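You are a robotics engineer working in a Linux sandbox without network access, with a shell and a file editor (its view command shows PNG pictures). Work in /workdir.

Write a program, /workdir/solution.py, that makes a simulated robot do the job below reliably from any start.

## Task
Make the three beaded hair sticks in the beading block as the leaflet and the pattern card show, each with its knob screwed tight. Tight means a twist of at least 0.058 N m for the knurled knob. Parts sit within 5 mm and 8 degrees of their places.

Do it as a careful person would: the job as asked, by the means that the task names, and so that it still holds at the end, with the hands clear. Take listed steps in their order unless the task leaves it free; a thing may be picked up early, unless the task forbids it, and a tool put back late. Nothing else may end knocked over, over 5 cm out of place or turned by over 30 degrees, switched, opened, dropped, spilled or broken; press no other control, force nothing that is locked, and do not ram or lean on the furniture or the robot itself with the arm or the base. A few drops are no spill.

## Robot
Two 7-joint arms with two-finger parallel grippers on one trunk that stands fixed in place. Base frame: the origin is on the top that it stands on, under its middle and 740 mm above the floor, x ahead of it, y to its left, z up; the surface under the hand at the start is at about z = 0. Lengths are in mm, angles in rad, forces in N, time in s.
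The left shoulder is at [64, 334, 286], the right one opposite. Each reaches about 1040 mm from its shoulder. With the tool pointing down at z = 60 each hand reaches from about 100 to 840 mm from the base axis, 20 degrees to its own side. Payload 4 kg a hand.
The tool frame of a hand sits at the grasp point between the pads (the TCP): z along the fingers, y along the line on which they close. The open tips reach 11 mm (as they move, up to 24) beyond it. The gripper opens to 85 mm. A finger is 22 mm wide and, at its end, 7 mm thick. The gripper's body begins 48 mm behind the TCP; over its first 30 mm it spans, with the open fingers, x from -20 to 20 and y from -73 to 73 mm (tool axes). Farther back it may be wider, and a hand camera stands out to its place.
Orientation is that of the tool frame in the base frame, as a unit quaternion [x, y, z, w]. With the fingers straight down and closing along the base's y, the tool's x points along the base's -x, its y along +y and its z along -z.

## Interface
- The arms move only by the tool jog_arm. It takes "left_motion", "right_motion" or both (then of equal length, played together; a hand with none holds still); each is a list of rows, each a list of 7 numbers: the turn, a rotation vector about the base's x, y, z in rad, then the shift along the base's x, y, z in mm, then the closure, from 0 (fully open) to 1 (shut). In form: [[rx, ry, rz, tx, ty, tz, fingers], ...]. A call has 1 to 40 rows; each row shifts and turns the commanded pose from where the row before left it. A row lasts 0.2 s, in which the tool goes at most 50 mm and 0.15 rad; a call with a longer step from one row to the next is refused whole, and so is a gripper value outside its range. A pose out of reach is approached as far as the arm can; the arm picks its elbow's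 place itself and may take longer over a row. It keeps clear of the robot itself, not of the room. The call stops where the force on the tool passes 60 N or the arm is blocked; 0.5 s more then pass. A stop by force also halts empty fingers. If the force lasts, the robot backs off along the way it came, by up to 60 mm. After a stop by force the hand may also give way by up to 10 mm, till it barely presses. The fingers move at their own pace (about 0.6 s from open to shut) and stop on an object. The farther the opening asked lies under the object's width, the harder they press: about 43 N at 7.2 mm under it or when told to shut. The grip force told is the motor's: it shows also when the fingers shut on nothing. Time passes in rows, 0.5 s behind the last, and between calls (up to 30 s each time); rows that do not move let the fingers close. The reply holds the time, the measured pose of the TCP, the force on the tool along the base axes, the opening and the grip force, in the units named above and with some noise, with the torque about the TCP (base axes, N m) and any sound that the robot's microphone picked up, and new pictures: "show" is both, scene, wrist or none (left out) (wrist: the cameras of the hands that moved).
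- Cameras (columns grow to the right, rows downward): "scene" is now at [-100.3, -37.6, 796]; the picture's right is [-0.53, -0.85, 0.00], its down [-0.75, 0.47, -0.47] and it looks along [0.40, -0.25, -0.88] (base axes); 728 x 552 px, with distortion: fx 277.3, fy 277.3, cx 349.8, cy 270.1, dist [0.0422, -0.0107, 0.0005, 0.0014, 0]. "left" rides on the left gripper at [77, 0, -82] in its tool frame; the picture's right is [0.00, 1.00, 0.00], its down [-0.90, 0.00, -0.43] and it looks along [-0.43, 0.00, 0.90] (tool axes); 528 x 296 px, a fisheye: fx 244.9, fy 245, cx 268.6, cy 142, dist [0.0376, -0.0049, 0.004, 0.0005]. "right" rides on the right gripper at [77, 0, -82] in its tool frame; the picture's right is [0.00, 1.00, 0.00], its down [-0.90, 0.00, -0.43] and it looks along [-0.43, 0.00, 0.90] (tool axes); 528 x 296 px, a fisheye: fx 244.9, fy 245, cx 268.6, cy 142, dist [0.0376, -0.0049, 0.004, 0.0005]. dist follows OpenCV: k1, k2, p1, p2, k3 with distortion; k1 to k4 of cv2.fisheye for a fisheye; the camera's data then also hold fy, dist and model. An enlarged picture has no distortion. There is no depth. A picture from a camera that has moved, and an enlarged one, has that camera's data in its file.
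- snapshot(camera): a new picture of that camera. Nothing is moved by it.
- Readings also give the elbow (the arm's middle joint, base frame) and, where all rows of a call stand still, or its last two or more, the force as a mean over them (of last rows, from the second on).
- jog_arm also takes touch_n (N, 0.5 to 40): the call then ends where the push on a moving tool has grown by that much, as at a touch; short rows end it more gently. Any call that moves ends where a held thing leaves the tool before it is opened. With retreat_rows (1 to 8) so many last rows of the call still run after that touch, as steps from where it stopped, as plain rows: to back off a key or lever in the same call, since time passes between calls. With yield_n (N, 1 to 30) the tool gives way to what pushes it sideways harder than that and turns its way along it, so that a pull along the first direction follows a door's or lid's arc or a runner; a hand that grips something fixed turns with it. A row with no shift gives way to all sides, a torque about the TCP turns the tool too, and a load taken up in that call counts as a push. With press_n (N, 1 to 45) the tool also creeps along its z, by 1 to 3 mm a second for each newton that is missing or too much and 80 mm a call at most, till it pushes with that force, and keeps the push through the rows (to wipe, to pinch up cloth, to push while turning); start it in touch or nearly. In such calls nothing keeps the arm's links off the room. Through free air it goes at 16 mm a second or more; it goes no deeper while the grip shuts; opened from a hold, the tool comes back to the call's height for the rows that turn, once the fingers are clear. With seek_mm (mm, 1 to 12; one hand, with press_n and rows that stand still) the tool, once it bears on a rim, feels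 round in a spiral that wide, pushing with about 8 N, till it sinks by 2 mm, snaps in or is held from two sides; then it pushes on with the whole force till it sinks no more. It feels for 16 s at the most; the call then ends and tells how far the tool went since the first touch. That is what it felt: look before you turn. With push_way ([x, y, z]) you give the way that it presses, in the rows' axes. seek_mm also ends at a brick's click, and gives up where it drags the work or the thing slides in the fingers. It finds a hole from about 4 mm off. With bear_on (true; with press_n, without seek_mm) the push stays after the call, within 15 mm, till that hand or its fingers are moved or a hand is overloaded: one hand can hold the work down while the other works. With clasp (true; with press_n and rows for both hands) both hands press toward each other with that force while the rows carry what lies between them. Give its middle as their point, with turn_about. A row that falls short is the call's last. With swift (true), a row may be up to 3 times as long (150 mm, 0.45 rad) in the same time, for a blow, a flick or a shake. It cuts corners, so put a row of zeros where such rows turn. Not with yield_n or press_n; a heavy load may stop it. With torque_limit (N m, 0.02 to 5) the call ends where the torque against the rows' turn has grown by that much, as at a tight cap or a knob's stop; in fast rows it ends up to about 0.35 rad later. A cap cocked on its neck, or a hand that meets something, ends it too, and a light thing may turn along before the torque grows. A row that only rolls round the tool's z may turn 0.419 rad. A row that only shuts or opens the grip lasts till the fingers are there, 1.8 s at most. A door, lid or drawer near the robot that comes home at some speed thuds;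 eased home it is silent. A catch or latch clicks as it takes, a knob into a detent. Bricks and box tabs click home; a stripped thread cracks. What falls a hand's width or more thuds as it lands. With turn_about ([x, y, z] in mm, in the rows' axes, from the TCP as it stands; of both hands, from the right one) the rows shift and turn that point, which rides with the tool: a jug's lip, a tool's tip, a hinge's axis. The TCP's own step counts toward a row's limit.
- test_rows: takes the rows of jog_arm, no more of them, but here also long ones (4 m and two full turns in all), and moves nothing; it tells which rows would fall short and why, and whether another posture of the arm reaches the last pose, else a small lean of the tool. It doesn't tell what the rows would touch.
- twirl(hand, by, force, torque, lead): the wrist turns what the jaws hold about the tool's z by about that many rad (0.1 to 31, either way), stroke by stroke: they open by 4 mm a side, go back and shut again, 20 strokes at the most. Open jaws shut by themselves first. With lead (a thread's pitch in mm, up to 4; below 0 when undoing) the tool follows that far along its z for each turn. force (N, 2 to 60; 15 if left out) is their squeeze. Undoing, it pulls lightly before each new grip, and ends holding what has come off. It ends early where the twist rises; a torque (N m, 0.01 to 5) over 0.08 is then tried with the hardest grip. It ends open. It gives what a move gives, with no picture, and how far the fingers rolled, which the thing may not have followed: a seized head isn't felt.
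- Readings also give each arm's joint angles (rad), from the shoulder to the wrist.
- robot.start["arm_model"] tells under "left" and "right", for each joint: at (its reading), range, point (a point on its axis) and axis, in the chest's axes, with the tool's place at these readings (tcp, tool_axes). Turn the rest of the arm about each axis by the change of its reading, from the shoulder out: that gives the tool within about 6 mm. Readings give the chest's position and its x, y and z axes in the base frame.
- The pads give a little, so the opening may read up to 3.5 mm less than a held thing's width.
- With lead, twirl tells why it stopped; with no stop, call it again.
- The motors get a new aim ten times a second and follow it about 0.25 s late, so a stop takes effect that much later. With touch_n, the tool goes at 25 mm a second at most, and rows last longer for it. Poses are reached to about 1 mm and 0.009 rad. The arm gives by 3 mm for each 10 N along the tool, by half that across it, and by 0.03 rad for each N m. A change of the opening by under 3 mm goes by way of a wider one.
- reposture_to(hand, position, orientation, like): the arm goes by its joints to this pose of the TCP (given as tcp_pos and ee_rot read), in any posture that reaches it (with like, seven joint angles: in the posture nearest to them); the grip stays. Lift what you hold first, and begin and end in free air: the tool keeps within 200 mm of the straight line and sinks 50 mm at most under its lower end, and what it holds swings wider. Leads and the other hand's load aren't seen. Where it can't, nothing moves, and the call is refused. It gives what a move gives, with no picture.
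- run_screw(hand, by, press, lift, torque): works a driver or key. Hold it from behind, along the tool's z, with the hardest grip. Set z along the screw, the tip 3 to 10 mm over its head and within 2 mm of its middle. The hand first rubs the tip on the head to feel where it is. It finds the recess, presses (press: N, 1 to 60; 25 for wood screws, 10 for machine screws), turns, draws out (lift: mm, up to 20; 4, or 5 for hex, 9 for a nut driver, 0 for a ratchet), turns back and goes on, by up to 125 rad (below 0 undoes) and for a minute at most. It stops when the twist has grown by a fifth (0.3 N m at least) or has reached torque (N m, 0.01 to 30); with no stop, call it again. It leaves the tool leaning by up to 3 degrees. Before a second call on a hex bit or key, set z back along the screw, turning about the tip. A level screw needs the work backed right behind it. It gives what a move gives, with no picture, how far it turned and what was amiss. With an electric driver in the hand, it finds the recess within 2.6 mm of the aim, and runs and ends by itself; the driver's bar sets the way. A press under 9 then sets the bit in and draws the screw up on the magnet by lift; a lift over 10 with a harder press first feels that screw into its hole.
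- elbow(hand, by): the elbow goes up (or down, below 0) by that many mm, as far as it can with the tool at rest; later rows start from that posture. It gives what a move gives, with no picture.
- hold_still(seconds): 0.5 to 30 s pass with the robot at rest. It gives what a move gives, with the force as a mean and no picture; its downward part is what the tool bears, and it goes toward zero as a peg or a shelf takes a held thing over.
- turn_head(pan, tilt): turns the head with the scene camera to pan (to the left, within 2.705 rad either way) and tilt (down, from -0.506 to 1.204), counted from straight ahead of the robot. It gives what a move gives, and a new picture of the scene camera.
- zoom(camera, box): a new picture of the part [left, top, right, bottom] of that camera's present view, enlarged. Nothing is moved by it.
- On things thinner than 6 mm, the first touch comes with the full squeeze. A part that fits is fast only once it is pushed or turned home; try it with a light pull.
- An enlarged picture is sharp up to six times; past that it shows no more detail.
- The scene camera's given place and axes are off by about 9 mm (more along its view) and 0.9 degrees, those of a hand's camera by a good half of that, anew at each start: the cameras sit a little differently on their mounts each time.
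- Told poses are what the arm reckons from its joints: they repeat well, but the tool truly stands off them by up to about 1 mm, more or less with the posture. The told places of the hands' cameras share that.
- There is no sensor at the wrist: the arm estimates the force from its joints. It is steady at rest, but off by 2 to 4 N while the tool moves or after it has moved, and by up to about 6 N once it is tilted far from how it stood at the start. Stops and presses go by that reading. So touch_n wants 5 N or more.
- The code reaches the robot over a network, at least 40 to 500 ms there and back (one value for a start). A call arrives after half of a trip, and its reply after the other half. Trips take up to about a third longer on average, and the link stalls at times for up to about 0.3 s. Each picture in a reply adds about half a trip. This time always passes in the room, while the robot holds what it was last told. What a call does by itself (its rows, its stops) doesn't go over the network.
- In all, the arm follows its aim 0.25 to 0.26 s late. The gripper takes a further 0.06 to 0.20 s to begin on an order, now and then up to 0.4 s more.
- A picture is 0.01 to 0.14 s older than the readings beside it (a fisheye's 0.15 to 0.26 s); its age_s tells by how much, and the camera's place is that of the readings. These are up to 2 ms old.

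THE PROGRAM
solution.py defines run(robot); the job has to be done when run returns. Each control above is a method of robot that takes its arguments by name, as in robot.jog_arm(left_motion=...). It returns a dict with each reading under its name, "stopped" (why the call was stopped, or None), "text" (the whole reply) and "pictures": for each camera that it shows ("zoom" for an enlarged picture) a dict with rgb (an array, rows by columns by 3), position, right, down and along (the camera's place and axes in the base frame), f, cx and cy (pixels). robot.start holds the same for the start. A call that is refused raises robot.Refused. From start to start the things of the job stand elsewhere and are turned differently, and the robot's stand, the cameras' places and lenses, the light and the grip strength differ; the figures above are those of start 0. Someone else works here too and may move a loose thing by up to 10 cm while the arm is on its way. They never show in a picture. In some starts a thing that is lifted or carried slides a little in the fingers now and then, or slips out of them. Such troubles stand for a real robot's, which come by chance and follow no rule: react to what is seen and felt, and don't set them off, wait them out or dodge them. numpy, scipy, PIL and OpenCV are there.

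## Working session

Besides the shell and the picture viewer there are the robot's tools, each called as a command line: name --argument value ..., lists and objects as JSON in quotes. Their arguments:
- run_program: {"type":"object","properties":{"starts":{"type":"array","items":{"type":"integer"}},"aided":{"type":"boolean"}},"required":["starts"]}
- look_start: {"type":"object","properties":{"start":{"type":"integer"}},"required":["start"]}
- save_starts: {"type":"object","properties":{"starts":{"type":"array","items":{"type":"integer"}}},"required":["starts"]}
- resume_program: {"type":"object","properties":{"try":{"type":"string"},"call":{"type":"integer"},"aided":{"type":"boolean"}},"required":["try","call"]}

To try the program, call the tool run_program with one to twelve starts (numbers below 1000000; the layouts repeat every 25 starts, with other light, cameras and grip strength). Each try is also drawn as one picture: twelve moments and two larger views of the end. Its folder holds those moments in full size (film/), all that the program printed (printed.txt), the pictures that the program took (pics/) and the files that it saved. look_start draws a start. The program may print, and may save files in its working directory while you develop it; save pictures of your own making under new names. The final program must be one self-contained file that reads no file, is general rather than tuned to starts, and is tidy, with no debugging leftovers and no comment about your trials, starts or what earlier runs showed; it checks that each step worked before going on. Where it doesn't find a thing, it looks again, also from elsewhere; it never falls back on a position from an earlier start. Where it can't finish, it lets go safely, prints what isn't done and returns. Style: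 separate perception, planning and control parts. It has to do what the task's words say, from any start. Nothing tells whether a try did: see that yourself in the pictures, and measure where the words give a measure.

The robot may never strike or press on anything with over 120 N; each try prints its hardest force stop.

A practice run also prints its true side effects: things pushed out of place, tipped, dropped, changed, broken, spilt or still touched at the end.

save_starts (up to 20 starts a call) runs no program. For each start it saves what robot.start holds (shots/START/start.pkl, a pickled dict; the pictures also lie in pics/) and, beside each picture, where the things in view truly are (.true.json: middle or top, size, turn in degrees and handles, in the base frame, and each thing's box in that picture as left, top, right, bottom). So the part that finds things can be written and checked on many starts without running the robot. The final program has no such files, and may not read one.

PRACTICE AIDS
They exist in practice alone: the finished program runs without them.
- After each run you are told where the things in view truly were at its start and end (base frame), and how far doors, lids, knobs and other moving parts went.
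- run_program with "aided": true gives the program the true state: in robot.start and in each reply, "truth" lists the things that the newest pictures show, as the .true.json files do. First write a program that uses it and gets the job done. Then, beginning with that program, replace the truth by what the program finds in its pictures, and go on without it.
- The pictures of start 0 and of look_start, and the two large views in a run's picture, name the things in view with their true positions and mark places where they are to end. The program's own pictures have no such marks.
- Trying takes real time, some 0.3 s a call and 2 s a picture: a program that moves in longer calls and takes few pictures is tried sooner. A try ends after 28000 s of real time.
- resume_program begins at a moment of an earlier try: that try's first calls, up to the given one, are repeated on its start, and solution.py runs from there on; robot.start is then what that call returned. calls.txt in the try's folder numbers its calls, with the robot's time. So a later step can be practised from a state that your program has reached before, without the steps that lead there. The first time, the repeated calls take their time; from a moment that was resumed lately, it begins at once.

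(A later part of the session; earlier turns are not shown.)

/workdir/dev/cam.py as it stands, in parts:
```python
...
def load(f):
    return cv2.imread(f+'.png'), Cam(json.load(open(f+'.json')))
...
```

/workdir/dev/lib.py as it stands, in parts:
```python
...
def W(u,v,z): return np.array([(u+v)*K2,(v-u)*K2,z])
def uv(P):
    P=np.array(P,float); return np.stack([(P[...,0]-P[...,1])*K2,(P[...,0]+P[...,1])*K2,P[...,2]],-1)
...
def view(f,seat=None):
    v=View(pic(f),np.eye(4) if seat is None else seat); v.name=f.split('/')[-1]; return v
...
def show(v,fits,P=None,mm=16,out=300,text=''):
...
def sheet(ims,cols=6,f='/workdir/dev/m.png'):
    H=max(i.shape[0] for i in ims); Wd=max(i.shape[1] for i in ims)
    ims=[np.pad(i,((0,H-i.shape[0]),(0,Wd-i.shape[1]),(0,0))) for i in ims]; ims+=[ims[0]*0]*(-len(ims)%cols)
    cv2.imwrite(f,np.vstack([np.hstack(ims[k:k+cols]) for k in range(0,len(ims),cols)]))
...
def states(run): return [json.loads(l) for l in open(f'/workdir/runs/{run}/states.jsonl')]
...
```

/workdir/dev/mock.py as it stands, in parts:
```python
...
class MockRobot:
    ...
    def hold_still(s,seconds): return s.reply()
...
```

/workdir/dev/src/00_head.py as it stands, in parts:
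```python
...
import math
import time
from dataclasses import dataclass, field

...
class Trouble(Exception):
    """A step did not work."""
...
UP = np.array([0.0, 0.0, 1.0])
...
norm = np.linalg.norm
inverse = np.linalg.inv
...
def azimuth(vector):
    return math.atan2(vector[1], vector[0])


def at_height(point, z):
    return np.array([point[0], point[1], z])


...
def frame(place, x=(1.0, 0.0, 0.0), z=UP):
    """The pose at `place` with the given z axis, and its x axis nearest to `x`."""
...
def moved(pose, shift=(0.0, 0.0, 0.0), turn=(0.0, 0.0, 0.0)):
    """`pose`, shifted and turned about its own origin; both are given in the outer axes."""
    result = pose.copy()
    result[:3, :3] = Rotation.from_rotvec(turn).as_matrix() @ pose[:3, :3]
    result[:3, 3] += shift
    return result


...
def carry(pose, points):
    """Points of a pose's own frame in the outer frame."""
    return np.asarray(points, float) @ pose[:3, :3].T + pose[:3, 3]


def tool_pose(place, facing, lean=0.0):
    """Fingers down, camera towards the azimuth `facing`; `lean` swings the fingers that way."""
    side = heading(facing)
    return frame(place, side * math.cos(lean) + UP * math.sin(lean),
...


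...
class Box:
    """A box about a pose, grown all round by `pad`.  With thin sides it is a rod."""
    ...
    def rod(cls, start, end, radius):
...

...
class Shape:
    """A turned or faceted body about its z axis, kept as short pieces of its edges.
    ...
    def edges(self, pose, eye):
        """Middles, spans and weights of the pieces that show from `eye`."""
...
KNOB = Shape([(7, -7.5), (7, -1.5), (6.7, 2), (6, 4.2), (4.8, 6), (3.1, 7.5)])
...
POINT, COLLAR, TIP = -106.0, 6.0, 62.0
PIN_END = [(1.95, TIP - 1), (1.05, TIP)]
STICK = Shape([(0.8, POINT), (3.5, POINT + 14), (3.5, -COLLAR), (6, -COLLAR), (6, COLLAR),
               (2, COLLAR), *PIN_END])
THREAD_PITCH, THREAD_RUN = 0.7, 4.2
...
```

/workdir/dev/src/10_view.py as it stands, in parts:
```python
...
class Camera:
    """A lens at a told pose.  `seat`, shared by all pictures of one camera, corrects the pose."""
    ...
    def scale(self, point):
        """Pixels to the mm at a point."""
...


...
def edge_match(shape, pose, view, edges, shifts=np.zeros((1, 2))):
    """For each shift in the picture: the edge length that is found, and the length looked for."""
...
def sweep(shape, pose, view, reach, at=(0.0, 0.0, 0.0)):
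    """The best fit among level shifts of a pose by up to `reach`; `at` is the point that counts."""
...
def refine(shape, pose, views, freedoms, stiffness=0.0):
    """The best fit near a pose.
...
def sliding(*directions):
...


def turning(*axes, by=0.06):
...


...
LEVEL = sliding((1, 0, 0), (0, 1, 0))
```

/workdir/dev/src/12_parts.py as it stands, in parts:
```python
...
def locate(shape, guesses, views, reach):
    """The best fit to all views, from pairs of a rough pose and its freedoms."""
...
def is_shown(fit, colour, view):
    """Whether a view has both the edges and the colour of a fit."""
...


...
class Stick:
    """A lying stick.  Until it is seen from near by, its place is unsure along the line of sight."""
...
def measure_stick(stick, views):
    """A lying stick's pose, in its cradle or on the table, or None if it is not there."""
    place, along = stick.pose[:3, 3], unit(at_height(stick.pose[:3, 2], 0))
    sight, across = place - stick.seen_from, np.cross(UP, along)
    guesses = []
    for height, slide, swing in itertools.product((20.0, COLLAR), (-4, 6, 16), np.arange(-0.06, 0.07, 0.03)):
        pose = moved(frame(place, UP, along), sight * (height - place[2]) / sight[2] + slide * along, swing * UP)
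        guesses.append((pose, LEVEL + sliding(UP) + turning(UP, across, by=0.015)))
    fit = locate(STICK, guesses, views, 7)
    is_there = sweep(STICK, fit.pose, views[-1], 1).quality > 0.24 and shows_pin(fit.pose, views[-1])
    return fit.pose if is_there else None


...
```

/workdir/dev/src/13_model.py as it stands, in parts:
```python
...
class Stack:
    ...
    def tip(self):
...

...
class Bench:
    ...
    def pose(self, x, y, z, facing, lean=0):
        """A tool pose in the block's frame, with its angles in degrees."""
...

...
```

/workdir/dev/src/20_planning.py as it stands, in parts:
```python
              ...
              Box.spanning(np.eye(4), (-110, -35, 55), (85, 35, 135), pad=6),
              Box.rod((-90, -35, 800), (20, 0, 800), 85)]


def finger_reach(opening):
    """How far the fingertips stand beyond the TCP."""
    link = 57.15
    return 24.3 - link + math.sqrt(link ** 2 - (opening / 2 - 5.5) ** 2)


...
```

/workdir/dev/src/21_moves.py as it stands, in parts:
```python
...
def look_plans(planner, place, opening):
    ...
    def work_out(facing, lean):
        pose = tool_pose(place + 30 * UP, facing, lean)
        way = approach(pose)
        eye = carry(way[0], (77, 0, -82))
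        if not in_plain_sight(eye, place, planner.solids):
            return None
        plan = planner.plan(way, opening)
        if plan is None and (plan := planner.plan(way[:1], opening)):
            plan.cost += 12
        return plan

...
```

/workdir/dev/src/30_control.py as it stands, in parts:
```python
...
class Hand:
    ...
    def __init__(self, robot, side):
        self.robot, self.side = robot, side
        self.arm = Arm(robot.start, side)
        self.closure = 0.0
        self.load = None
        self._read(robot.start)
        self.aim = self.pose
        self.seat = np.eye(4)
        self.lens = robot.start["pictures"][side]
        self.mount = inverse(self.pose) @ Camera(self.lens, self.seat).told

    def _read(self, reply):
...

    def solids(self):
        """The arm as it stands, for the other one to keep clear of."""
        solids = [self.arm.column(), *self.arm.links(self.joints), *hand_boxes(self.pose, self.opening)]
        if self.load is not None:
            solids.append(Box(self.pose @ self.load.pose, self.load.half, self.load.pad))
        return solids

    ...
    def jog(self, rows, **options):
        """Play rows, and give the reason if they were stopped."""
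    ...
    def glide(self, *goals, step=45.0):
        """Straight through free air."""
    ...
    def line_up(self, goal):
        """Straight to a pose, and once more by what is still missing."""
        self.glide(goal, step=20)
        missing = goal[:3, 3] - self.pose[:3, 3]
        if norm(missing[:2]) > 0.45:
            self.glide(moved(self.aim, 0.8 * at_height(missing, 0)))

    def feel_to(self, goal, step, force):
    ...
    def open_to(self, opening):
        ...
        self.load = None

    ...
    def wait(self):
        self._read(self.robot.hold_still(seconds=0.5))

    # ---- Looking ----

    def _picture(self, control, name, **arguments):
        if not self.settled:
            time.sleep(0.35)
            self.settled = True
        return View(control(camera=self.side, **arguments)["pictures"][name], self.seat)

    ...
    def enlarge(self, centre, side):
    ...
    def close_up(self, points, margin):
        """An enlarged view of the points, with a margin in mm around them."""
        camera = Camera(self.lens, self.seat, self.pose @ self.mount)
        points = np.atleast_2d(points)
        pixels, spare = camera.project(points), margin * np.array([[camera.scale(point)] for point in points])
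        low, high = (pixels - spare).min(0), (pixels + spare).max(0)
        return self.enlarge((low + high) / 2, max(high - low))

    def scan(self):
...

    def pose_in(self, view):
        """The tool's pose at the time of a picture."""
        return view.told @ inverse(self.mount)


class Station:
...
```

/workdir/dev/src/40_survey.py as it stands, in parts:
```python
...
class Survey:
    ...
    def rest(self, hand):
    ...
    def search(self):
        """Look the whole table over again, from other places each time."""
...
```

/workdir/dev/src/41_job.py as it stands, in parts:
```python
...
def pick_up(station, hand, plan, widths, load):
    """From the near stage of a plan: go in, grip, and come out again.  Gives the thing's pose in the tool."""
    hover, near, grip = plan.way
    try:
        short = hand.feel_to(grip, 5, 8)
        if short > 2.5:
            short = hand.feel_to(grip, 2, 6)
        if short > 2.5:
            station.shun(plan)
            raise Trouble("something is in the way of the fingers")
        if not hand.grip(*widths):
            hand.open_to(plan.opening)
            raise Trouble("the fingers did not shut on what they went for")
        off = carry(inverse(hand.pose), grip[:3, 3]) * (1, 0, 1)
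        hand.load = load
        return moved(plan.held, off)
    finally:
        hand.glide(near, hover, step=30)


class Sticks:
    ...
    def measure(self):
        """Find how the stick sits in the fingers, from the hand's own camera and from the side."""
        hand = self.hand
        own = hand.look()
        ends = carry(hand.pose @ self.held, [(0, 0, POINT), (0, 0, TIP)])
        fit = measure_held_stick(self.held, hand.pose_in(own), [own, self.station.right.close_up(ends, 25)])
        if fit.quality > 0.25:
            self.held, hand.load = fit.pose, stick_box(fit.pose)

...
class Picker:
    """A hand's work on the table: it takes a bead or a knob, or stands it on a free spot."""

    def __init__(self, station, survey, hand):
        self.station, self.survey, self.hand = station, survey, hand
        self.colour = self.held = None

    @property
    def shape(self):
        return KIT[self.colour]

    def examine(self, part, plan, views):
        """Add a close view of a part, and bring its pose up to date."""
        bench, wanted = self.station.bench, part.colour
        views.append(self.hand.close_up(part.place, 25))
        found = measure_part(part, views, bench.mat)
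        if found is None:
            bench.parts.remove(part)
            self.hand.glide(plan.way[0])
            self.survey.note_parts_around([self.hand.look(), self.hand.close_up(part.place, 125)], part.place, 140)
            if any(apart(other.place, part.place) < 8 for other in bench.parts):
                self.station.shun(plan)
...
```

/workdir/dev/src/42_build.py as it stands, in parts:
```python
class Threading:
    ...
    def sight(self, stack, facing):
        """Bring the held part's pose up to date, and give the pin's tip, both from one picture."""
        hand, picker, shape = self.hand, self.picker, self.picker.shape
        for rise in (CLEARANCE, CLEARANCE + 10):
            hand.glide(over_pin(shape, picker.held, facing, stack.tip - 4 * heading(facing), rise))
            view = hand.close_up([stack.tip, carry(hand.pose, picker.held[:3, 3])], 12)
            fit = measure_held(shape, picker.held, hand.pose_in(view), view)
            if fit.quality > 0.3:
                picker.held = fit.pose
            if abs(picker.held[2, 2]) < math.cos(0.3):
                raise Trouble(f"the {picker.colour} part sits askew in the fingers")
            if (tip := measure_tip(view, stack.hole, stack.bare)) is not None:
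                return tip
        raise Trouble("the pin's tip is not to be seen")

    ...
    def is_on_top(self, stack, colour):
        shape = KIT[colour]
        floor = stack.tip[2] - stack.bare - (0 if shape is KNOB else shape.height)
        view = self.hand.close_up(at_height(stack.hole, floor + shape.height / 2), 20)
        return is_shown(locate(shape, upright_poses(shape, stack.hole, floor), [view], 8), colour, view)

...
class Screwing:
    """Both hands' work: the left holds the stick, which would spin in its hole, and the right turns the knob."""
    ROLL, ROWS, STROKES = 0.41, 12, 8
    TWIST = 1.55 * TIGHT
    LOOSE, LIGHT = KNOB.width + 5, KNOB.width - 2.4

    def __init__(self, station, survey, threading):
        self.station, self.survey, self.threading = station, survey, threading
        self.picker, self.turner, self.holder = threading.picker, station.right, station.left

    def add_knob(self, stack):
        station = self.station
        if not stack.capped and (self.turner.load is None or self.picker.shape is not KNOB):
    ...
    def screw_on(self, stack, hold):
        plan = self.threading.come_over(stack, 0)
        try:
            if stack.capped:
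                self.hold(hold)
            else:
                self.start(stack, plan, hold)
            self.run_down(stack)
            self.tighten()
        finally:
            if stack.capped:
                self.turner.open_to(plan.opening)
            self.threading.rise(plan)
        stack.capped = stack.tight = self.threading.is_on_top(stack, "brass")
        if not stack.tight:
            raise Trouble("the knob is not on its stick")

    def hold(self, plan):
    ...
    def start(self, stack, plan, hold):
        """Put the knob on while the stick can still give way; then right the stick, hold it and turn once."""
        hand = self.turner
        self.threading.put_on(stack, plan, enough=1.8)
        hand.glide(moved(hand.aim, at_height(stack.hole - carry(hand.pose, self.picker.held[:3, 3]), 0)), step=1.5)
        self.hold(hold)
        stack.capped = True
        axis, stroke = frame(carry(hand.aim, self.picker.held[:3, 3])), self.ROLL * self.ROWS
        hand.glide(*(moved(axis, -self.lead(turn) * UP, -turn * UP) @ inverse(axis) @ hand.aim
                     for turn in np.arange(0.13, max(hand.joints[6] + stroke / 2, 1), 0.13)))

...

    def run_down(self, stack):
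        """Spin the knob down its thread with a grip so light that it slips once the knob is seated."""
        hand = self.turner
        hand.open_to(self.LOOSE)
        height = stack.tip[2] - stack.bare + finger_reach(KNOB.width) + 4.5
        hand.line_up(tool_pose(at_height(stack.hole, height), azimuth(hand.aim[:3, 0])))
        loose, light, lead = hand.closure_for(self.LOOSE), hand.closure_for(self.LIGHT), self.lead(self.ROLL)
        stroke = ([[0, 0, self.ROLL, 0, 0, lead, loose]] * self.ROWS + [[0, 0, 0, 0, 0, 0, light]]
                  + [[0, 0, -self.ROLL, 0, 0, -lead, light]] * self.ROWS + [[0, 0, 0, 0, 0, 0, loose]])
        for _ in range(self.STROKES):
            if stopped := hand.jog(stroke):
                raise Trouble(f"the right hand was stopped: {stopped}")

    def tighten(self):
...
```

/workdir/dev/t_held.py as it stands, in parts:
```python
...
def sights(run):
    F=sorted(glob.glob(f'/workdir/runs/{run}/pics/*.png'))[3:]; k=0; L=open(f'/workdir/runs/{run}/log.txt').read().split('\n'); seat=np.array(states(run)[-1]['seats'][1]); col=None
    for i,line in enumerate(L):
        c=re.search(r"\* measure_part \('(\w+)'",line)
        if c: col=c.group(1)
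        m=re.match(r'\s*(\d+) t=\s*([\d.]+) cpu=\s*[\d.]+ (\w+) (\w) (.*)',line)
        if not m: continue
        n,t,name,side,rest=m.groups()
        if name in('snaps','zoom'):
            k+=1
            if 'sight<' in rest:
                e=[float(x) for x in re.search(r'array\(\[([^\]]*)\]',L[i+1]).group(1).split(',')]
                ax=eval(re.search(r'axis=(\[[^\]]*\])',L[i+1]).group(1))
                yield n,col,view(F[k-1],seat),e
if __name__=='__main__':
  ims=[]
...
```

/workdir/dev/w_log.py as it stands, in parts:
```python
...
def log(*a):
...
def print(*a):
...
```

```bash
cd /workdir; for s in 0 2 6 9; do echo "== $s"; awk '/==== STEP stand/{f=1} f' runs/023_start$s/log.txt | grep -E "STEP stand|measure_stick|PRINT|measure_held_stick" | cut -c1-250; done
```

```text
== 0
==== STEP stand [array([505.6, -40.2,  50. ])] t 87.3
      * measure_stick (array([193.8, -79.4,  20.9]), (array([191.7, -80.1,  20.1]), [0.706, -0.709, -0.002]), 'TRUE hair stick [169.  -79.9  20. ] tilt 90 yaw 45.0')
      * measure_stick (array([191.7, -80.1,  20.1]), (array([191.7, -80.3,  19.8]), [0.706, -0.708, -0.003]), 'TRUE hair stick [169.  -79.9  20. ] tilt 90 yaw 45.0')
      * measure_held_stick (array([-5.4,  0. , 16.8]), [0.985, -0.0, -0.171], 'q=0.57 at=[-4.   0.5 15.4] axis=[0.983, -0.0, -0.182]', array([504.4, -40.5, 153.7]), 'TRUE hair stick [504.2 -40.3 151. ] tilt 1 yaw -34.0')
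==== STEP stand [array([430.6, -40.3,  50. ])] t 132.2
      * measure_stick (array([ 193.8, -127.2,   20.8]), (array([ 192.2, -128.3,   19.9]), [0.708, -0.706, 0.006]), 'TRUE hair stick [ 169. -128.   20.] tilt 90 yaw 45.0')
      * measure_stick (array([ 192.2, -128.3,   19.9]), (array([ 192. , -128.1,   20.3]), [0.709, -0.705, 0.008]), 'TRUE hair stick [ 169. -128.   20.] tilt 90 yaw 45.0')
      * measure_held_stick (array([-5.1,  0. , 21.2]), [0.937, -0.0, -0.35], 'q=0.47 at=[-5.4  0.6 21.3] axis=[0.934, 0.005, -0.356]', array([430.5, -40.6, 151.6]), 'TRUE hair stick [429.9 -41.  151. ] tilt 1 yaw -22.0')
==== STEP stand [array([355.6, -40.3,  50. ])] t 175.0
      * measure_stick (array([192.9, -32.1,  19.8]), (array([191.7, -32.1,  19.8]), [0.708, -0.706, 0.003]), 'TRUE hair stick [169.  -31.8  20. ] tilt 90 yaw 45.0')
      * measure_stick (array([191.7, -32.1,  19.8]), (array([191.4, -32.2,  19.7]), [0.708, -0.706, 0.005]), 'TRUE hair stick [169.  -31.8  20. ] tilt 90 yaw 45.0')
      * measure_held_stick (array([-5.3,  0. , 16.2]), [0.938, 0.0, -0.347], 'q=0.58 at=[-6.1  0.7 16.4] axis=[0.934, 0.001, -0.357]', array([355.1, -41. , 151.1]), 'TRUE hair stick [354.3 -40.3 150. ] tilt 0 yaw -65.0')
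PRINT trying again: the fingers did not shut on what they went for
PRINT trying again: the purple part is not where it was
PRINT giving up: dev stop
PRINT stick 1 is not done: the white bead is not on, the pink bead is not on, the yellow bead is not on, its knob is not tight
PRINT stick 2 is not done: the yellow bead is not on, the teal bead is not on, the red bead is not on, its knob is not tight
PRINT stick 3 is not done: the blue bead is not on, the green bead is not on, the pink bead is not on, its knob is not tight
== 2
==== STEP stand [array([503.9, -40.7,  50. ])] t 93.1
      * measure_stick (array([190.7, -80.8,  19.8]), (array([184. , -84. ,   5.4]), [0.701, -0.708, -0.08]), 'TRUE hair stick [169.  -79.9  20. ] tilt 90 yaw 45.0')
      * measure_stick (array([184. , -84. ,   5.4]), (array([191.2, -80.5,  20.1]), [0.717, -0.697, -0.002]), 'TRUE hair stick [169.  -79.9  20. ] tilt 90 yaw 45.0')
      * measure_held_stick (array([-4.8,  0. , 16.4]), [0.985, 0.0, -0.171], 'q=0.60 at=[-2.7  0.5 13.9] axis=[0.985, -0.005, -0.175]', array([501.6, -40. , 154.8]), 'TRUE hair stick [502.8 -41.7 152. ] tilt 1 yaw -34.0')
==== STEP stand [array([428.9, -40.8,  50. ])] t 138.0
      * measure_stick (array([ 192.7, -127.9,   22.4]), (array([ 181.7, -137. ,    7.2]), [0.687, -0.723, -0.067]), 'TRUE hair stick [ 169. -128.   20.] tilt 90 yaw 45.0')
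PRINT trying again: the left hand has no way to where it is needed
      * measure_stick (array([ 181.7, -137. ,    7.2]), (array([ 191.7, -129.1,   19.6]), [0.714, -0.7, -0.009]), 'TRUE hair stick [ 169. -128.   20.] tilt 90 yaw 45.0')
      * measure_stick (array([ 191.7, -129.1,   19.6]), (array([ 191.8, -128.7,   20.3]), [0.715, -0.699, -0.009]), 'TRUE hair stick [ 169. -128.   20.] tilt 90 yaw 45.0')
      * measure_held_stick (array([-4.7,  0. , 21.3]), [0.943, 0.0, -0.334], 'q=0.50 at=[-6.3  0.5 19.3] axis=[0.938, -0.002, -0.346]', array([426.6, -39.6, 151. ]), 'TRUE hair stick [429.2 -41.7 151. ] tilt 1 yaw -20.0')
==== STEP stand [array([353.9, -40.9,  50. ])] t 183.7
      * measure_stick (array([190.9, -32.8,  20.1]), (array([190.9, -32.6,  19.8]), [0.716, -0.698, -0.005]), 'TRUE hair stick [169.  -31.8  20. ] tilt 90 yaw 45.0')
      * measure_stick (array([190.9, -32.6,  19.8]), (array([191. , -32.7,  19.8]), [0.716, -0.698, -0.003]), 'TRUE hair stick [169.  -31.8  20. ] tilt 90 yaw 45.0')
      * measure_held_stick (array([-5. ,  0. , 16.5]), [0.941, -0.0, -0.34], 'q=0.53 at=[-6.9  0.5 12.6] axis=[0.946, 0.005, -0.324]', array([350. , -38.5, 151.5]), 'TRUE hair stick [352.8 -41.7 151. ] tilt 1 yaw -63.0')
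      * measure_held_stick (array([-6.9,  0.5, 12.6]), [0.946, 0.005, -0.324], 'q=0.55 at=[-6.4  0.6 12.1] axis=[0.938, -0.019, -0.345]', array([353.7, -41.2, 152.6]), 'TRUE hair stick [356.4 -43.8 153. ] tilt 1 yaw -64.0')
PRINT giving up: dev stop
PRINT stick 1 is not done: the white bead is not on, the pink bead is not on, the yellow bead is not on, its knob is not tight
PRINT stick 2 is not done: the yellow bead is not on, the teal bead is not on, the red bead is not on, its knob is not tight
PRINT stick 3 is not done: the blue bead is not on, the green bead is not on, the pink bead is not on, its knob is not tight
== 6
==== STEP stand [array([504.8, -39.5,  50. ])] t 102.5
      * measure_stick (array([191.9, -79.5,  19.9]), (array([184.2, -82.4,   5.8]), [0.695, -0.715, -0.076]), 'TRUE hair stick [169.  -79.9  20. ] tilt 90 yaw 45.0')
      * measure_stick (array([184.2, -82.4,   5.8]), (array([191. , -80. ,  19.6]), [0.707, -0.707, -0.004]), 'TRUE hair stick [169.  -79.9  20. ] tilt 90 yaw 45.0')
      * measure_held_stick (array([-4.9, -0. , 16.5]), [0.985, -0.0, -0.17], 'q=0.59 at=[-5.  0. 16.] axis=[0.985, -0.003, -0.174]', array([504.3, -39.8, 152.1]), 'TRUE hair stick [504.2 -40.3 152. ] tilt 1 yaw -31.0')
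==== STEP stand [array([429.8, -39.6,  50. ])] t 155.4
      * measure_stick (array([ 190.9, -127.8,   18.4]), (array([ 180.9, -135. ,    7.2]), [0.683, -0.728, -0.057]), 'TRUE hair stick [ 169. -128.   20.] tilt 90 yaw 45.0')
PRINT trying again: the left hand has no way to where it is needed
      * measure_stick (array([ 180.9, -135. ,    7.2]), (array([ 190.8, -127.8,   20.2]), [0.706, -0.708, -0.005]), 'TRUE hair stick [ 169. -128.   20.] tilt 90 yaw 45.0')
      * measure_stick (array([ 190.8, -127.8,   20.2]), (array([ 190.8, -127.7,   20.1]), [0.706, -0.708, -0.007]), 'TRUE hair stick [ 169. -128.   20.] tilt 90 yaw 45.0')
      * measure_held_stick (array([-5.3,  0. , 22.5]), [0.942, -0.0, -0.335], 'q=0.44 at=[-7.  -0.2 23.4] axis=[0.934, -0.002, -0.358]', array([430.7, -40. , 150.7]), 'TRUE hair stick [430.6 -40.3 151. ] tilt 2 yaw -22.0')
==== STEP stand [array([354.8, -39.7,  50. ])] t 206.8
      * measure_stick (array([191.9, -31.2,  20.5]), (array([181.1, -31.5,   6.8]), [0.707, -0.705, -0.05]), 'TRUE hair stick [169.  -31.8  20. ] tilt 90 yaw 45.0')
      * measure_stick (array([181.1, -31.5,   6.8]), (array([190.7, -32. ,  19.5]), [0.708, -0.706, -0.009]), 'TRUE hair stick [169.  -31.8  20. ] tilt 90 yaw 45.0')
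      * measure_held_stick (array([-5. ,  0. , 15.6]), [0.943, -0.0, -0.333], 'q=0.48 at=[-5.9 -0.2 15.8] axis=[0.932, 0.004, -0.362]', array([355.2, -39.7, 151.5]), 'TRUE hair stick [355.  -39.6 153. ] tilt 2 yaw -57.0')
PRINT giving up: dev stop
PRINT stick 1 is not done: the white bead is not on, the pink bead is not on, the yellow bead is not on, its knob is not tight
PRINT stick 2 is not done: the yellow bead is not on, the teal bead is not on, the red bead is not on, its knob is not tight
PRINT stick 3 is not done: the blue bead is not on, the green bead is not on, the pink bead is not on, its knob is not tight
== 9
==== STEP stand [array([504.6, -38.9,  50. ])] t 93.0
      * measure_stick (array([185.2, -81.4,   7.7]), (array([190.7, -79.9,  20.1]), [0.709, -0.705, -0.007]), 'TRUE hair stick [169.  -79.9  20. ] tilt 90 yaw 45.0')
      * measure_stick (array([190.7, -79.9,  20.1]), (array([190.8, -79.9,  20.4]), [0.709, -0.705, -0.007]), 'TRUE hair stick [169.  -79.9  20. ] tilt 90 yaw 45.0')
      * measure_held_stick (array([-5. ,  0. , 16.2]), [0.986, 0.0, -0.166], 'q=0.62 at=[-4.7 -0.4 15.7] axis=[0.985, -0.009, -0.173]', array([505.3, -38.7, 152.3]), 'TRUE hair stick [505.6 -38.9 152. ] tilt 0 yaw -30.0')
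==== STEP stand [array([429.7, -39. ,  50. ])] t 139.5
      * measure_stick (array([ 190.5, -127.5,   18.8]), (array([ 177.9, -137.8,    4.1]), [0.662, -0.742, -0.102]), 'TRUE hair stick [ 169. -128.   20.] tilt 90 yaw 45.0')
PRINT trying again: the left hand has no way to where it is needed
      * measure_stick (array([ 177.9, -137.8,    4.1]), (array([ 190.9, -128.2,   20.1]), [0.71, -0.704, -0.003]), 'TRUE hair stick [ 169. -128.   20.] tilt 90 yaw 45.0')
      * measure_stick (array([ 190.9, -128.2,   20.1]), (array([ 188.1, -130. ,   16.9]), [0.702, -0.712, -0.023]), 'TRUE hair stick [ 169. -128.   20.] tilt 90 yaw 45.0')
      * measure_held_stick (array([-5.2,  0. , 19.7]), [0.989, 0.0, -0.151], 'q=0.43 at=[-4.3 -0.5 16.7] axis=[0.983, -0.003, -0.186]', array([428.4, -38.4, 153.5]), 'TRUE hair stick [427.8 -38.9 154. ] tilt 3 yaw -9.0')
==== STEP stand [array([354.7, -39.2,  50. ])] t 187.8
      * measure_stick (array([190.8, -31. ,  19.5]), (array([190.4, -32.2,  20.3]), [0.711, -0.703, -0.008]), 'TRUE hair stick [169.  -31.8  20. ] tilt 90 yaw 45.0')
      * measure_stick (array([190.4, -32.2,  20.3]), (array([190.4, -32. ,  20.2]), [0.712, -0.702, -0.009]), 'TRUE hair stick [169.  -31.8  20. ] tilt 90 yaw 45.0')
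      * measure_held_stick (array([-5.3, -0. , 15.9]), [0.943, 0.0, -0.333], 'q=0.52 at=[-4.7 -0.7 14.9] axis=[0.939, -0.006, -0.344]', array([355.4, -38.4, 153.1]), 'TRUE hair stick [355.7 -38.9 152. ] tilt 1 yaw -47.0')
PRINT trying again: the right hand has no way to where it is needed
PRINT trying again: the fingers did not shut on what they went for
PRINT trying again: the teal part is not where it was
PRINT trying again: the right hand has no way to where it is needed
PRINT trying again: the right hand has no way to where it is needed
PRINT trying again: the right hand has no way to where it is needed
PRINT trying again: the right hand has no way to where it is needed
PRINT trying again: the right hand has no way to where it is needed
PRINT trying again: the right hand has no way to where it is needed
PRINT trying again: the right hand has no way to where it is needed
PRINT giving up: the right hand has no way to where it is needed
PRINT stick 1 is not done: the white bead is not on, the pink bead is not on, the yellow bead is not on, its knob is not tight
PRINT stick 2 is not done: the purple bead is not on, the yellow bead is not on, the teal bead is not on, the red bead is not on, its knob is not tight
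PRINT stick 3 is not done: the white bead is not on, the blue bead is not on, the green bead is not on, the pink bead is not on, its knob is not tight
```

```bash
cd /workdir; cat > dev/t_sk.py <<'E'
exec(open('/workdir/dev/lib.py').read())
run='023_start2'; seat=np.array(states(run)[-1]['seats'][0])
F=sorted(glob.glob(f'/workdir/runs/{run}/pics/*.png')); print([f.split('/')[-1][:-4] for f in F[24:40]])
v=view(F[28],seat); true=frame(W(191,-80,20),UP,W(1,0,0))
f=refine(STICK,sweep(STICK,true,v,3).pose,[v],LEVEL+turning(UP,by=.01)); print(uv(f.place),f.quality)
g=frame(W(184,-84,5.4),UP,(.701,-.708,-.08)); g=refine(STICK,g,[v],LEVEL+turning(UP,by=.01)); print(g.quality,g.evidence,f.evidence)
ims=[]
for z in(-95,-60,0,50):
    P=carry(f.pose,(0,0,z)); ims.append(show(v,[f,g],P,mm=20,out=400))
for z in(-95,-60,0,50):
    P=carry(f.pose,(0,0,z)); ims.append(show(v,[],P,mm=20,out=400))
sheet(ims,4)
E
python dev/t_sk.py
```

```text
['059_left', '062_left', '065_left', '069_left', '074_zoom', '077_zoom', '090_left', '091_zoom', '103_zoom', '107_zoom', '110_zoom', '122_left', '123_zoom', '135_zoom', '138_zoom', '149_left']
[191.29 -80.62  20.  ] 0.6872009818042452
0.6894206559330786 160.33370531201655 155.22492486361506
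```

View /workdir/dev/m.png

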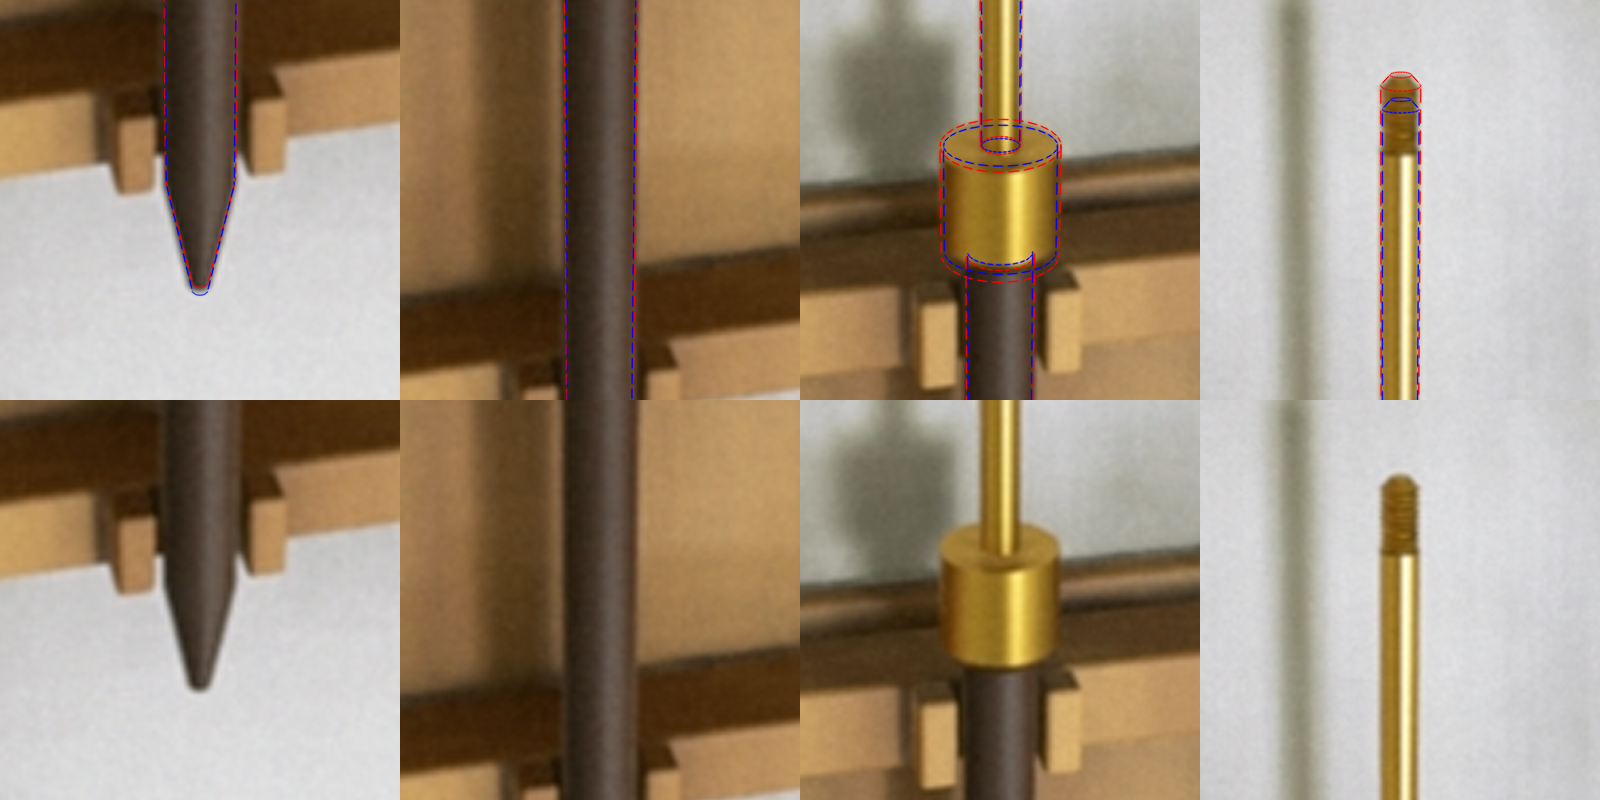

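```bash
cd /workdir; cat > dev/t_sk.py <<'E'
exec(open('/workdir/dev/lib.py').read())
import re
def pictures(run,key):
    F=sorted(glob.glob(f'/workdir/runs/{run}/pics/*.png'))[3:]; k=0; L=open(f'/workdir/runs/{run}/log.txt').read().split('\n'); seats=states(run)[-1]['seats']
    for i,line in enumerate(L):
        m=re.match(r'\s*(\d+) t=\s*([\d.]+) cpu=\s*[\d.]+ (\w+) (\w) (.*)',line)
        if m and m.group(3) in('snaps','zoom'):
            k+=1
            if key in m.group(5): yield view(F[k-1],np.array(seats[m.group(4)=='r'])),L[i+1]
D=[]
for s in(0,2,6,9):
    for v,line in pictures(f'023_start{s}','close_up<take<stand'):
        vv=float(re.search(r'TRUE hair stick \[\s*[\d.]+\s+(-[\d.]+)',line).group(1)); true=frame(W(191,vv,20),UP,W(1,0,0))
        D.append((v,refine(STICK,sweep(STICK,true,v,3).pose,[v],LEVEL+turning(UP,by=.01)).pose))
def mk(p): return Shape([(p[0], p[1]), (p[2], p[3]), (p[2], p[4]), (p[5], p[4]), (p[5], p[6]),(p[7], p[6]), (p[7],p[8]-1),(1.05,p[8])])
if __name__=='__main__':
  p=np.array([.8,-106,3.5,-92,-6,6,6,2,62.])
  def score(p): 
    sh=mk(p); return np.mean([sum(edge_match(sh,P,v,v.edges(.2*v.scale(P[:3,3])))[0]) for v,P in D])
  for it in range(2):
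    for k in range(9):
        T=p[k]+np.linspace(-1,1,11)*(2.5 if k in(1,3,4,6,8) else .5); sc=[score(np.r_[p[:k],t,p[k+1:]]) for t in T]; p[k]=T[np.argmax(sc)]
    print(p,max(sc))
    D=[(v,refine(mk(p),P,[v],LEVEL+turning(UP,by=.01)).pose) for v,P in D]
  print(np.mean([uv(P[:3,3])[0] for v,P in D]))
E
python dev/t_sk.py
```

```text
[   1.3 -106.5    3.7  -90.5   -4.5    5.9    6.     1.9   62. ] 215.20875501797613
[   1.2 -106.5    3.7  -90.5   -4.5    5.9    6.     1.9   62. ] 217.51063922628032
191.11874925396774
```

```bash
cd /workdir; python - <<'E'
import re
p='dev/src/00_head.py'; s=open(p).read()
s=s.replace("""STICK = Shape([(0.8, POINT), (3.5, POINT + 14), (3.5, -COLLAR), (6, -COLLAR), (6, COLLAR),
               (2, COLLAR), *PIN_END])""","""STICK = Shape([(1.2, POINT - 0.5), (3.7, POINT + 15.5), (3.7, -4.5), (5.9, -4.5), (5.9, COLLAR),
               (1.95, COLLAR), *PIN_END])""")
open(p,'w').write(s)
p='dev/src/12_parts.py'; s=open(p).read()
s=s.replace("""        guesses.append((pose, LEVEL + sliding(UP) + turning(UP, across, by=0.015)))
    fit = locate(STICK, guesses, views, 7)
""","""        guesses.append((pose, LEVEL + turning(UP, by=0.015) + rising))
    fit = locate(STICK, guesses, views, 7)
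""").replace("""    guesses = []
    for height, slide""","""    rising, guesses = (sliding(UP) + turning(across, by=0.015)) * (len(views) > 1), []
    for height, slide""")
open(p,'w').write(s)
E
cat > dev/t_sk2.py <<'E'
src_=open('/workdir/dev/t_sk.py').read(); exec(src_[:src_.index('D=[]')])
for s in(0,2,6,9):
    P=list(pictures(f'023_start{s}','close_up<take<stand')); prev=None
    for v,line in P:
        vv=float(re.search(r'TRUE hair stick \[\s*[\d.]+\s+(-[\d.]+)',line).group(1))
        st=Stick(frame(W(192.5,vv+1,20),UP,W(1,.02,0)),W(250,-30,400))
        a=measure_stick(st,[v]); b=measure_stick(st,[prev[0],v]) if prev and prev[1]==vv else None; prev=(v,vv)
        print(s,vv,uv(a[:3,3]),uv(a[:3,2]),'' if b is None else (uv(b[:3,3]),uv(b[:3,2])))
E
python dev/t_sk2.py
```

```text
0 -79.9 [191.82 -80.07  20.  ] [ 1. -0.  0.] 
0 -79.9 [191.96 -80.37  20.  ] [ 1. -0.  0.] (array([191.47, -80.41,  19.31]), array([ 1., -0.,  0.]))
0 -128.0 [ 191.92 -128.19   20.  ] [ 1. -0.  0.] 
0 -128.0 [ 191.46 -128.3    20.  ] [ 1. -0.  0.] (array([ 191.73, -128.31,   19.92]), array([1.  , 0.  , 0.01]))
0 -31.8 [191.68 -32.08  20.  ] [ 1. -0.  0.] 
0 -31.8 [191.47 -32.09  20.  ] [ 1. -0.  0.] (array([191.67, -32.13,  19.88]), array([ 1.  , -0.  ,  0.01]))
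2 -79.9 [191.17 -80.6   20.  ] [1.   0.01 0.  ] 
2 -79.9 [190.98 -80.42  20.  ] [1.   0.01 0.  ] (array([191.25, -80.44,  20.49]), array([1.  , 0.01, 0.  ]))
2 -128.0 [ 191.75 -128.81   20.  ] [1.   0.01 0.  ] 
2 -128.0 [ 191.78 -128.85   20.  ] [1.   0.01 0.  ] (array([ 191.92, -128.7 ,   20.24]), array([ 1.  ,  0.01, -0.  ]))
2 -128.0 [ 191.66 -128.78   20.  ] [1.   0.02 0.  ] (array([ 191.69, -128.78,   20.07]), array([ 1.  ,  0.01, -0.01]))
2 -31.8 [191.07 -32.49  20.  ] [1.   0.01 0.  ] 
2 -31.8 [191.3  -32.69  20.  ] [1.   0.01 0.  ] (array([190.65, -32.62,  19.29]), array([ 1.  ,  0.01, -0.  ]))
6 -79.9 [191.03 -79.88  20.  ] [ 1. -0.  0.] 
6 -79.9 [191.06 -79.94  20.  ] [ 1. -0.  0.] (array([191.04, -79.92,  19.82]), array([ 1.  , -0.  ,  0.01]))
6 -128.0 [ 190.88 -127.82   20.  ] [ 1. -0.  0.] 
6 -128.0 [ 190.75 -127.91   20.  ] [1. 0. 0.] (array([ 190.81, -127.87,   19.97]), array([1., 0., 0.]))
6 -128.0 [ 190.99 -127.63   20.  ] [ 1. -0.  0.] (array([ 190.97, -127.71,   20.1 ]), array([ 1.,  0., -0.]))
6 -31.8 [190.8  -31.81  20.  ] [ 1. -0.  0.] 
6 -31.8 [191.11 -32.    20.  ] [ 1. -0.  0.] (array([190.85, -31.92,  19.79]), array([ 1.  , -0.  , -0.01]))
9 -79.9 [190.67 -79.89  20.  ] [1. 0. 0.] 
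9 -79.9 [190.52 -79.9   20.  ] [1. 0. 0.] (array([190.83, -79.82,  20.44]), array([ 1.,  0., -0.]))
9 -128.0 [ 190.46 -128.17   20.  ] [1.   0.01 0.  ] 
9 -128.0 [ 190.89 -128.24   20.  ] [1.   0.01 0.  ] (array([ 190.48, -128.25,   19.91]), array([ 1.,  0., -0.]))
9 -128.0 [ 190.53 -128.1    20.  ] [1.   0.01 0.  ] (array([ 190.76, -128.05,   20.16]), array([ 1.  ,  0.  , -0.01]))
9 -31.8 [190.29 -32.07  20.  ] [1. 0. 0.] 
9 -31.8 [190.28 -31.72  20.  ] [1. 0. 0.] (array([190.7 , -31.92,  20.43]), array([ 1.  ,  0.01, -0.  ]))
```

```bash
cd /workdir; python - <<'E'
def sub(p,*pairs):
    p='dev/src/'+p; s=open(p).read()
    for a,b in pairs:
        assert a in s,(p,a); s=s.replace(a,b)
    open(p,'w').write(s)
sub('00_head.py',("import time\n",""))
sub('20_planning.py',('''def finger_reach(opening):''','''CAMERA_MOUNT = frame((77, 0, -82), (0, 1, 0), (-0.43, 0, 0.90))


def finger_reach(opening):'''),('''              Box.rod((-90, -35, 800), (20, 0, 800), 85)]


CAMERA''','''              Box.rod((-90, -35, 800), (20, 0, 800), 85)]
CAMERA'''))
sub('21_moves.py',("eye = carry(way[0], (77, 0, -82))","eye = (way[0] @ CAMERA_MOUNT)[:3, 3]"))
sub('30_control.py',
("        self.mount = inverse(self.pose) @ Camera(self.lens, self.seat).told\n",""),
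("""        self._read(self.robot.hold_still(seconds=0.5))
""","""        self._read(self.robot.hold_still(seconds=0.5))
        self.settled = True
"""),
("""            time.sleep(0.35)
            self.settled = True
""","""            self.wait()
"""),
('''        """An enlarged view of the points, with a margin in mm around them."""
        camera = Camera(self.lens, self.seat, self.pose @ self.mount)''','''        """An enlarged view of the points, with a margin in mm around them.

        Its place is reckoned from the tool's, so that what it shows is true relative to the fingers.
        """
        camera = Camera(self.lens, self.seat, self.pose @ CAMERA_MOUNT)'''),
("""        return self.enlarge((low + high) / 2, max(high - low))
""","""        view = self.enlarge((low + high) / 2, max(high - low))
        view.told = moved(view.told, (self.pose - view.told @ inverse(CAMERA_MOUNT))[:3, 3])
        return view
"""),
('''
    def pose_in(self, view):
        """The tool's pose at the time of a picture."""
        return view.told @ inverse(self.mount)
''',''),
('''        self.glide(goal, step=20)
        missing = goal[:3, 3] - self.pose[:3, 3]
        if norm(missing[:2]) > 0.45:
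            self.glide(moved(self.aim, 0.8 * at_height(missing, 0)))
''','''        self.glide(goal, goal, goal, step=12)
        missing = goal[:3, 3] - self.pose[:3, 3]
        if norm(missing[:2]) > 0.45:
            self.glide(moved(self.aim, 0.7 * at_height(missing, 0)))
'''))
sub('41_job.py',("hand.pose_in(own)","hand.pose"))
sub('42_build.py',("hand.pose_in(view)","hand.pose"),
("    ROLL, ROWS, STROKES = 0.41, 12, 8\n","    ROLL, ROWS, STROKES = 0.41, 12, 8\n    STROKE_END = -ROLL * ROWS / 2\n"),
("""        axis, stroke = frame(carry(hand.aim, self.picker.held[:3, 3])), self.ROLL * self.ROWS
""","""        axis = frame(carry(hand.aim, self.picker.held[:3, 3]))
"""),
("max(hand.joints[6] + stroke / 2, 1)","max(hand.joints[6] - self.STROKE_END, 1)"),
("""            self.run_down(stack)
            self.tighten()
""","""            self.run_down(stack)
            self.tighten()
            gap = self.find_knob(stack)[2] - stack.seat
"""),
("""        stack.capped = stack.tight = self.threading.is_on_top(stack, "brass")
        if not stack.tight:
            raise Trouble("the knob is not on its stick")
""","""        stack.tight = gap < THREAD_RUN / 2
        if not stack.tight:
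            raise Trouble("the knob is not down on its beads")
"""),
('''    def run_down(self, stack):
        """Spin the knob down its thread with a grip so light that it slips once the knob is seated."""
        hand = self.turner
        hand.open_to(self.LOOSE)
        height = stack.tip[2] - stack.bare + finger_reach(KNOB.width) + 4.5
        hand.line_up(tool_pose(at_height(stack.hole, height), azimuth(hand.aim[:3, 0])))
''','''    def find_knob(self, stack):
        """The middle of the knob's underside, seen from two sides; the wrist is left at a stroke's end."""
        hand, views = self.turner, []
        hand.open_to(KNOB.width + 14)
        for angle in (self.STROKE_END + 1.6, self.STROKE_END):
            turn = angle - hand.joints[6]
            count = math.ceil(abs(turn) / self.ROLL + 1e-6)
            hand.jog([[*(-turn / count * hand.aim[:3, 2]), 0, 0, 0, hand.closure]] * count)
            views.append(hand.close_up(stack.tip, 18))
        guesses = [(frame(at_height(stack.hole, stack.seat + KNOB.height / 2 + gap)), LEVEL + sliding(UP))
                   for gap in np.linspace(0, THREAD_RUN, 4)]
        fit = locate(KNOB, guesses, views, 8)
        if not is_shown(fit, "brass", views[-1]):
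            self.turner.open_to(self.LOOSE)
            stack.capped = False
            raise Trouble("the knob is not on its stick")
        return fit.place - KNOB.height / 2 * UP

    def run_down(self, stack):
        """Spin the knob down its thread with a grip so light that it slips once the knob is seated."""
        hand = self.turner
        grip = at_height(self.find_knob(stack), stack.seat + finger_reach(KNOB.width) + 4.5)
        hand.line_up(tool_pose(grip, azimuth(hand.aim[:3, 0])))
'''),
("""            self.turner.open_to(self.LOOSE)
            stack.capped = False
""","""            stack.capped = False
"""),
("""        floor = stack.tip[2] - stack.bare - (0 if shape is KNOB else shape.height)
""","""        floor = stack.seat - shape.height
"""))
sub('13_model.py',('''    def solids(self):
        """The stick is loose''','''    @property
    def seat(self):
        """The height at which the next part comes to rest."""
        return self.tip[2] - self.bare

    def solids(self):
        """The stick is loose'''))
E
sed -n '/^class Screwing/,$p' dev/src/42_build.py; grep -n "time\." dev/src/*.py; python - <<'E'
import pickle
d=pickle.load(open('/workdir/shots/0/start.pkl','rb')); print(d['arm_model']['right']['range'])
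E
```

```text
class Screwing:
    """Both hands' work: the left holds the stick, which would spin in its hole, and the right turns the knob."""
    ROLL, ROWS, STROKES = 0.41, 12, 8
    STROKE_END = -ROLL * ROWS / 2
    TWIST = 1.55 * TIGHT
    LOOSE, LIGHT = KNOB.width + 5, KNOB.width - 2.4

    def __init__(self, station, survey, threading):
        self.station, self.survey, self.threading = station, survey, threading
        self.picker, self.turner, self.holder = threading.picker, station.right, station.left

    def add_knob(self, stack):
        station = self.station
        if not stack.capped and (self.turner.load is None or self.picker.shape is not KNOB):
            self.threading.supply.fetch("brass")
        self.survey.rest(self.turner)
        behind = azimuth(station.bench.block[:3, 1]) + deg(15)
        hold = station.reach(self.holder, holding_plans(station.planner(self.holder, stack), stack, behind), 1, stack)
        try:
            if self.holder.feel_to(hold.way[2], 5, 10) > 5:
                station.shun(hold)
                raise Trouble("something is in the way of the left hand")
            self.screw_on(stack, hold)
        finally:
            self.holder.open_to(hold.opening)
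            self.survey.rest(self.turner)
            self.holder.glide(hold.way[1], hold.way[0], step=25)

    def screw_on(self, stack, hold):
        plan = self.threading.come_over(stack, 0)
        try:
            if stack.capped:
                self.hold(hold)
            else:
                self.start(stack, plan, hold)
            self.run_down(stack)
            self.tighten()
            gap = self.find_knob(stack)[2] - stack.seat
        finally:
            if stack.capped:
                self.turner.open_to(plan.opening)
            self.threading.rise(plan)
        stack.tight = gap < THREAD_RUN / 2
        if not stack.tight:
            raise Trouble("the knob is not down on its beads")

    def hold(self, plan):
        if not self.holder.grip(7, 7):
            self.station.shun(plan)
            raise Trouble("the left hand has no hold of the stick")

    def start(self, stack, plan, hold):
        """Put the knob on while the stick can still give way; then right the stick, hold it and turn once."""
        hand = self.turner
        self.threading.put_on(stack, plan, enough=1.8)
        hand.glide(moved(hand.aim, at_height(stack.hole - carry(hand.pose, self.picker.held[:3, 3]), 0)), step=1.5)
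        self.hold(hold)
        stack.capped = True
        axis = frame(carry(hand.aim, self.picker.held[:3, 3]))
        hand.glide(*(moved(axis, -self.lead(turn) * UP, -turn * UP) @ inverse(axis) @ hand.aim
                     for turn in np.arange(0.13, max(hand.joints[6] - self.STROKE_END, 1), 0.13)))

    @staticmethod
    def lead(turn):
        return turn / (2 * math.pi) * THREAD_PITCH

    def find_knob(self, stack):
        """The middle of the knob's underside, seen from two sides; the wrist is left at a stroke's end."""
        hand, views = self.turner, []
        hand.open_to(KNOB.width + 14)
        for angle in (self.STROKE_END + 1.6, self.STROKE_END):
            turn = angle - hand.joints[6]
            count = math.ceil(abs(turn) / self.ROLL + 1e-6)
            hand.jog([[*(-turn / count * hand.aim[:3, 2]), 0, 0, 0, hand.closure]] * count)
            views.append(hand.close_up(stack.tip, 18))
        guesses = [(frame(at_height(stack.hole, stack.seat + KNOB.height / 2 + gap)), LEVEL + sliding(UP))
                   for gap in np.linspace(0, THREAD_RUN, 4)]
        fit = locate(KNOB, guesses, views, 8)
        if not is_shown(fit, "brass", views[-1]):
            stack.capped = False
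            raise Trouble("the knob is not on its stick")
        return fit.place - KNOB.height / 2 * UP

    def run_down(self, stack):
        """Spin the knob down its thread with a grip so light that it slips once the knob is seated."""
        hand = self.turner
        grip = at_height(self.find_knob(stack), stack.seat + finger_reach(KNOB.width) + 4.5)
        hand.line_up(tool_pose(grip, azimuth(hand.aim[:3, 0])))
        loose, light, lead = hand.closure_for(self.LOOSE), hand.closure_for(self.LIGHT), self.lead(self.ROLL)
        stroke = ([[0, 0, self.ROLL, 0, 0, lead, loose]] * self.ROWS + [[0, 0, 0, 0, 0, 0, light]]
                  + [[0, 0, -self.ROLL, 0, 0, -lead, light]] * self.ROWS + [[0, 0, 0, 0, 0, 0, loose]])
        for _ in range(self.STROKES):
            if stopped := hand.jog(stroke):
                raise Trouble(f"the right hand was stopped: {stopped}")

    def tighten(self):
        for _ in range(6):
            if "twist" in (self.turner.twirl(by=4, force=25, torque=self.TWIST, lead=THREAD_PITCH) or ""):
                return
        raise Trouble("the knob does not get tight")
dev/src/40_survey.py:122:        """Look the whole table over again, from other places each time."""
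[[-3.05433, 3.05433], [-2.19911, 2.19911], [-3.05433, 3.05433], [0.03491, 2.53073], [-3.05433, 3.05433], [-2.04204, 2.04204], [-3.05433, 3.05433]]
```

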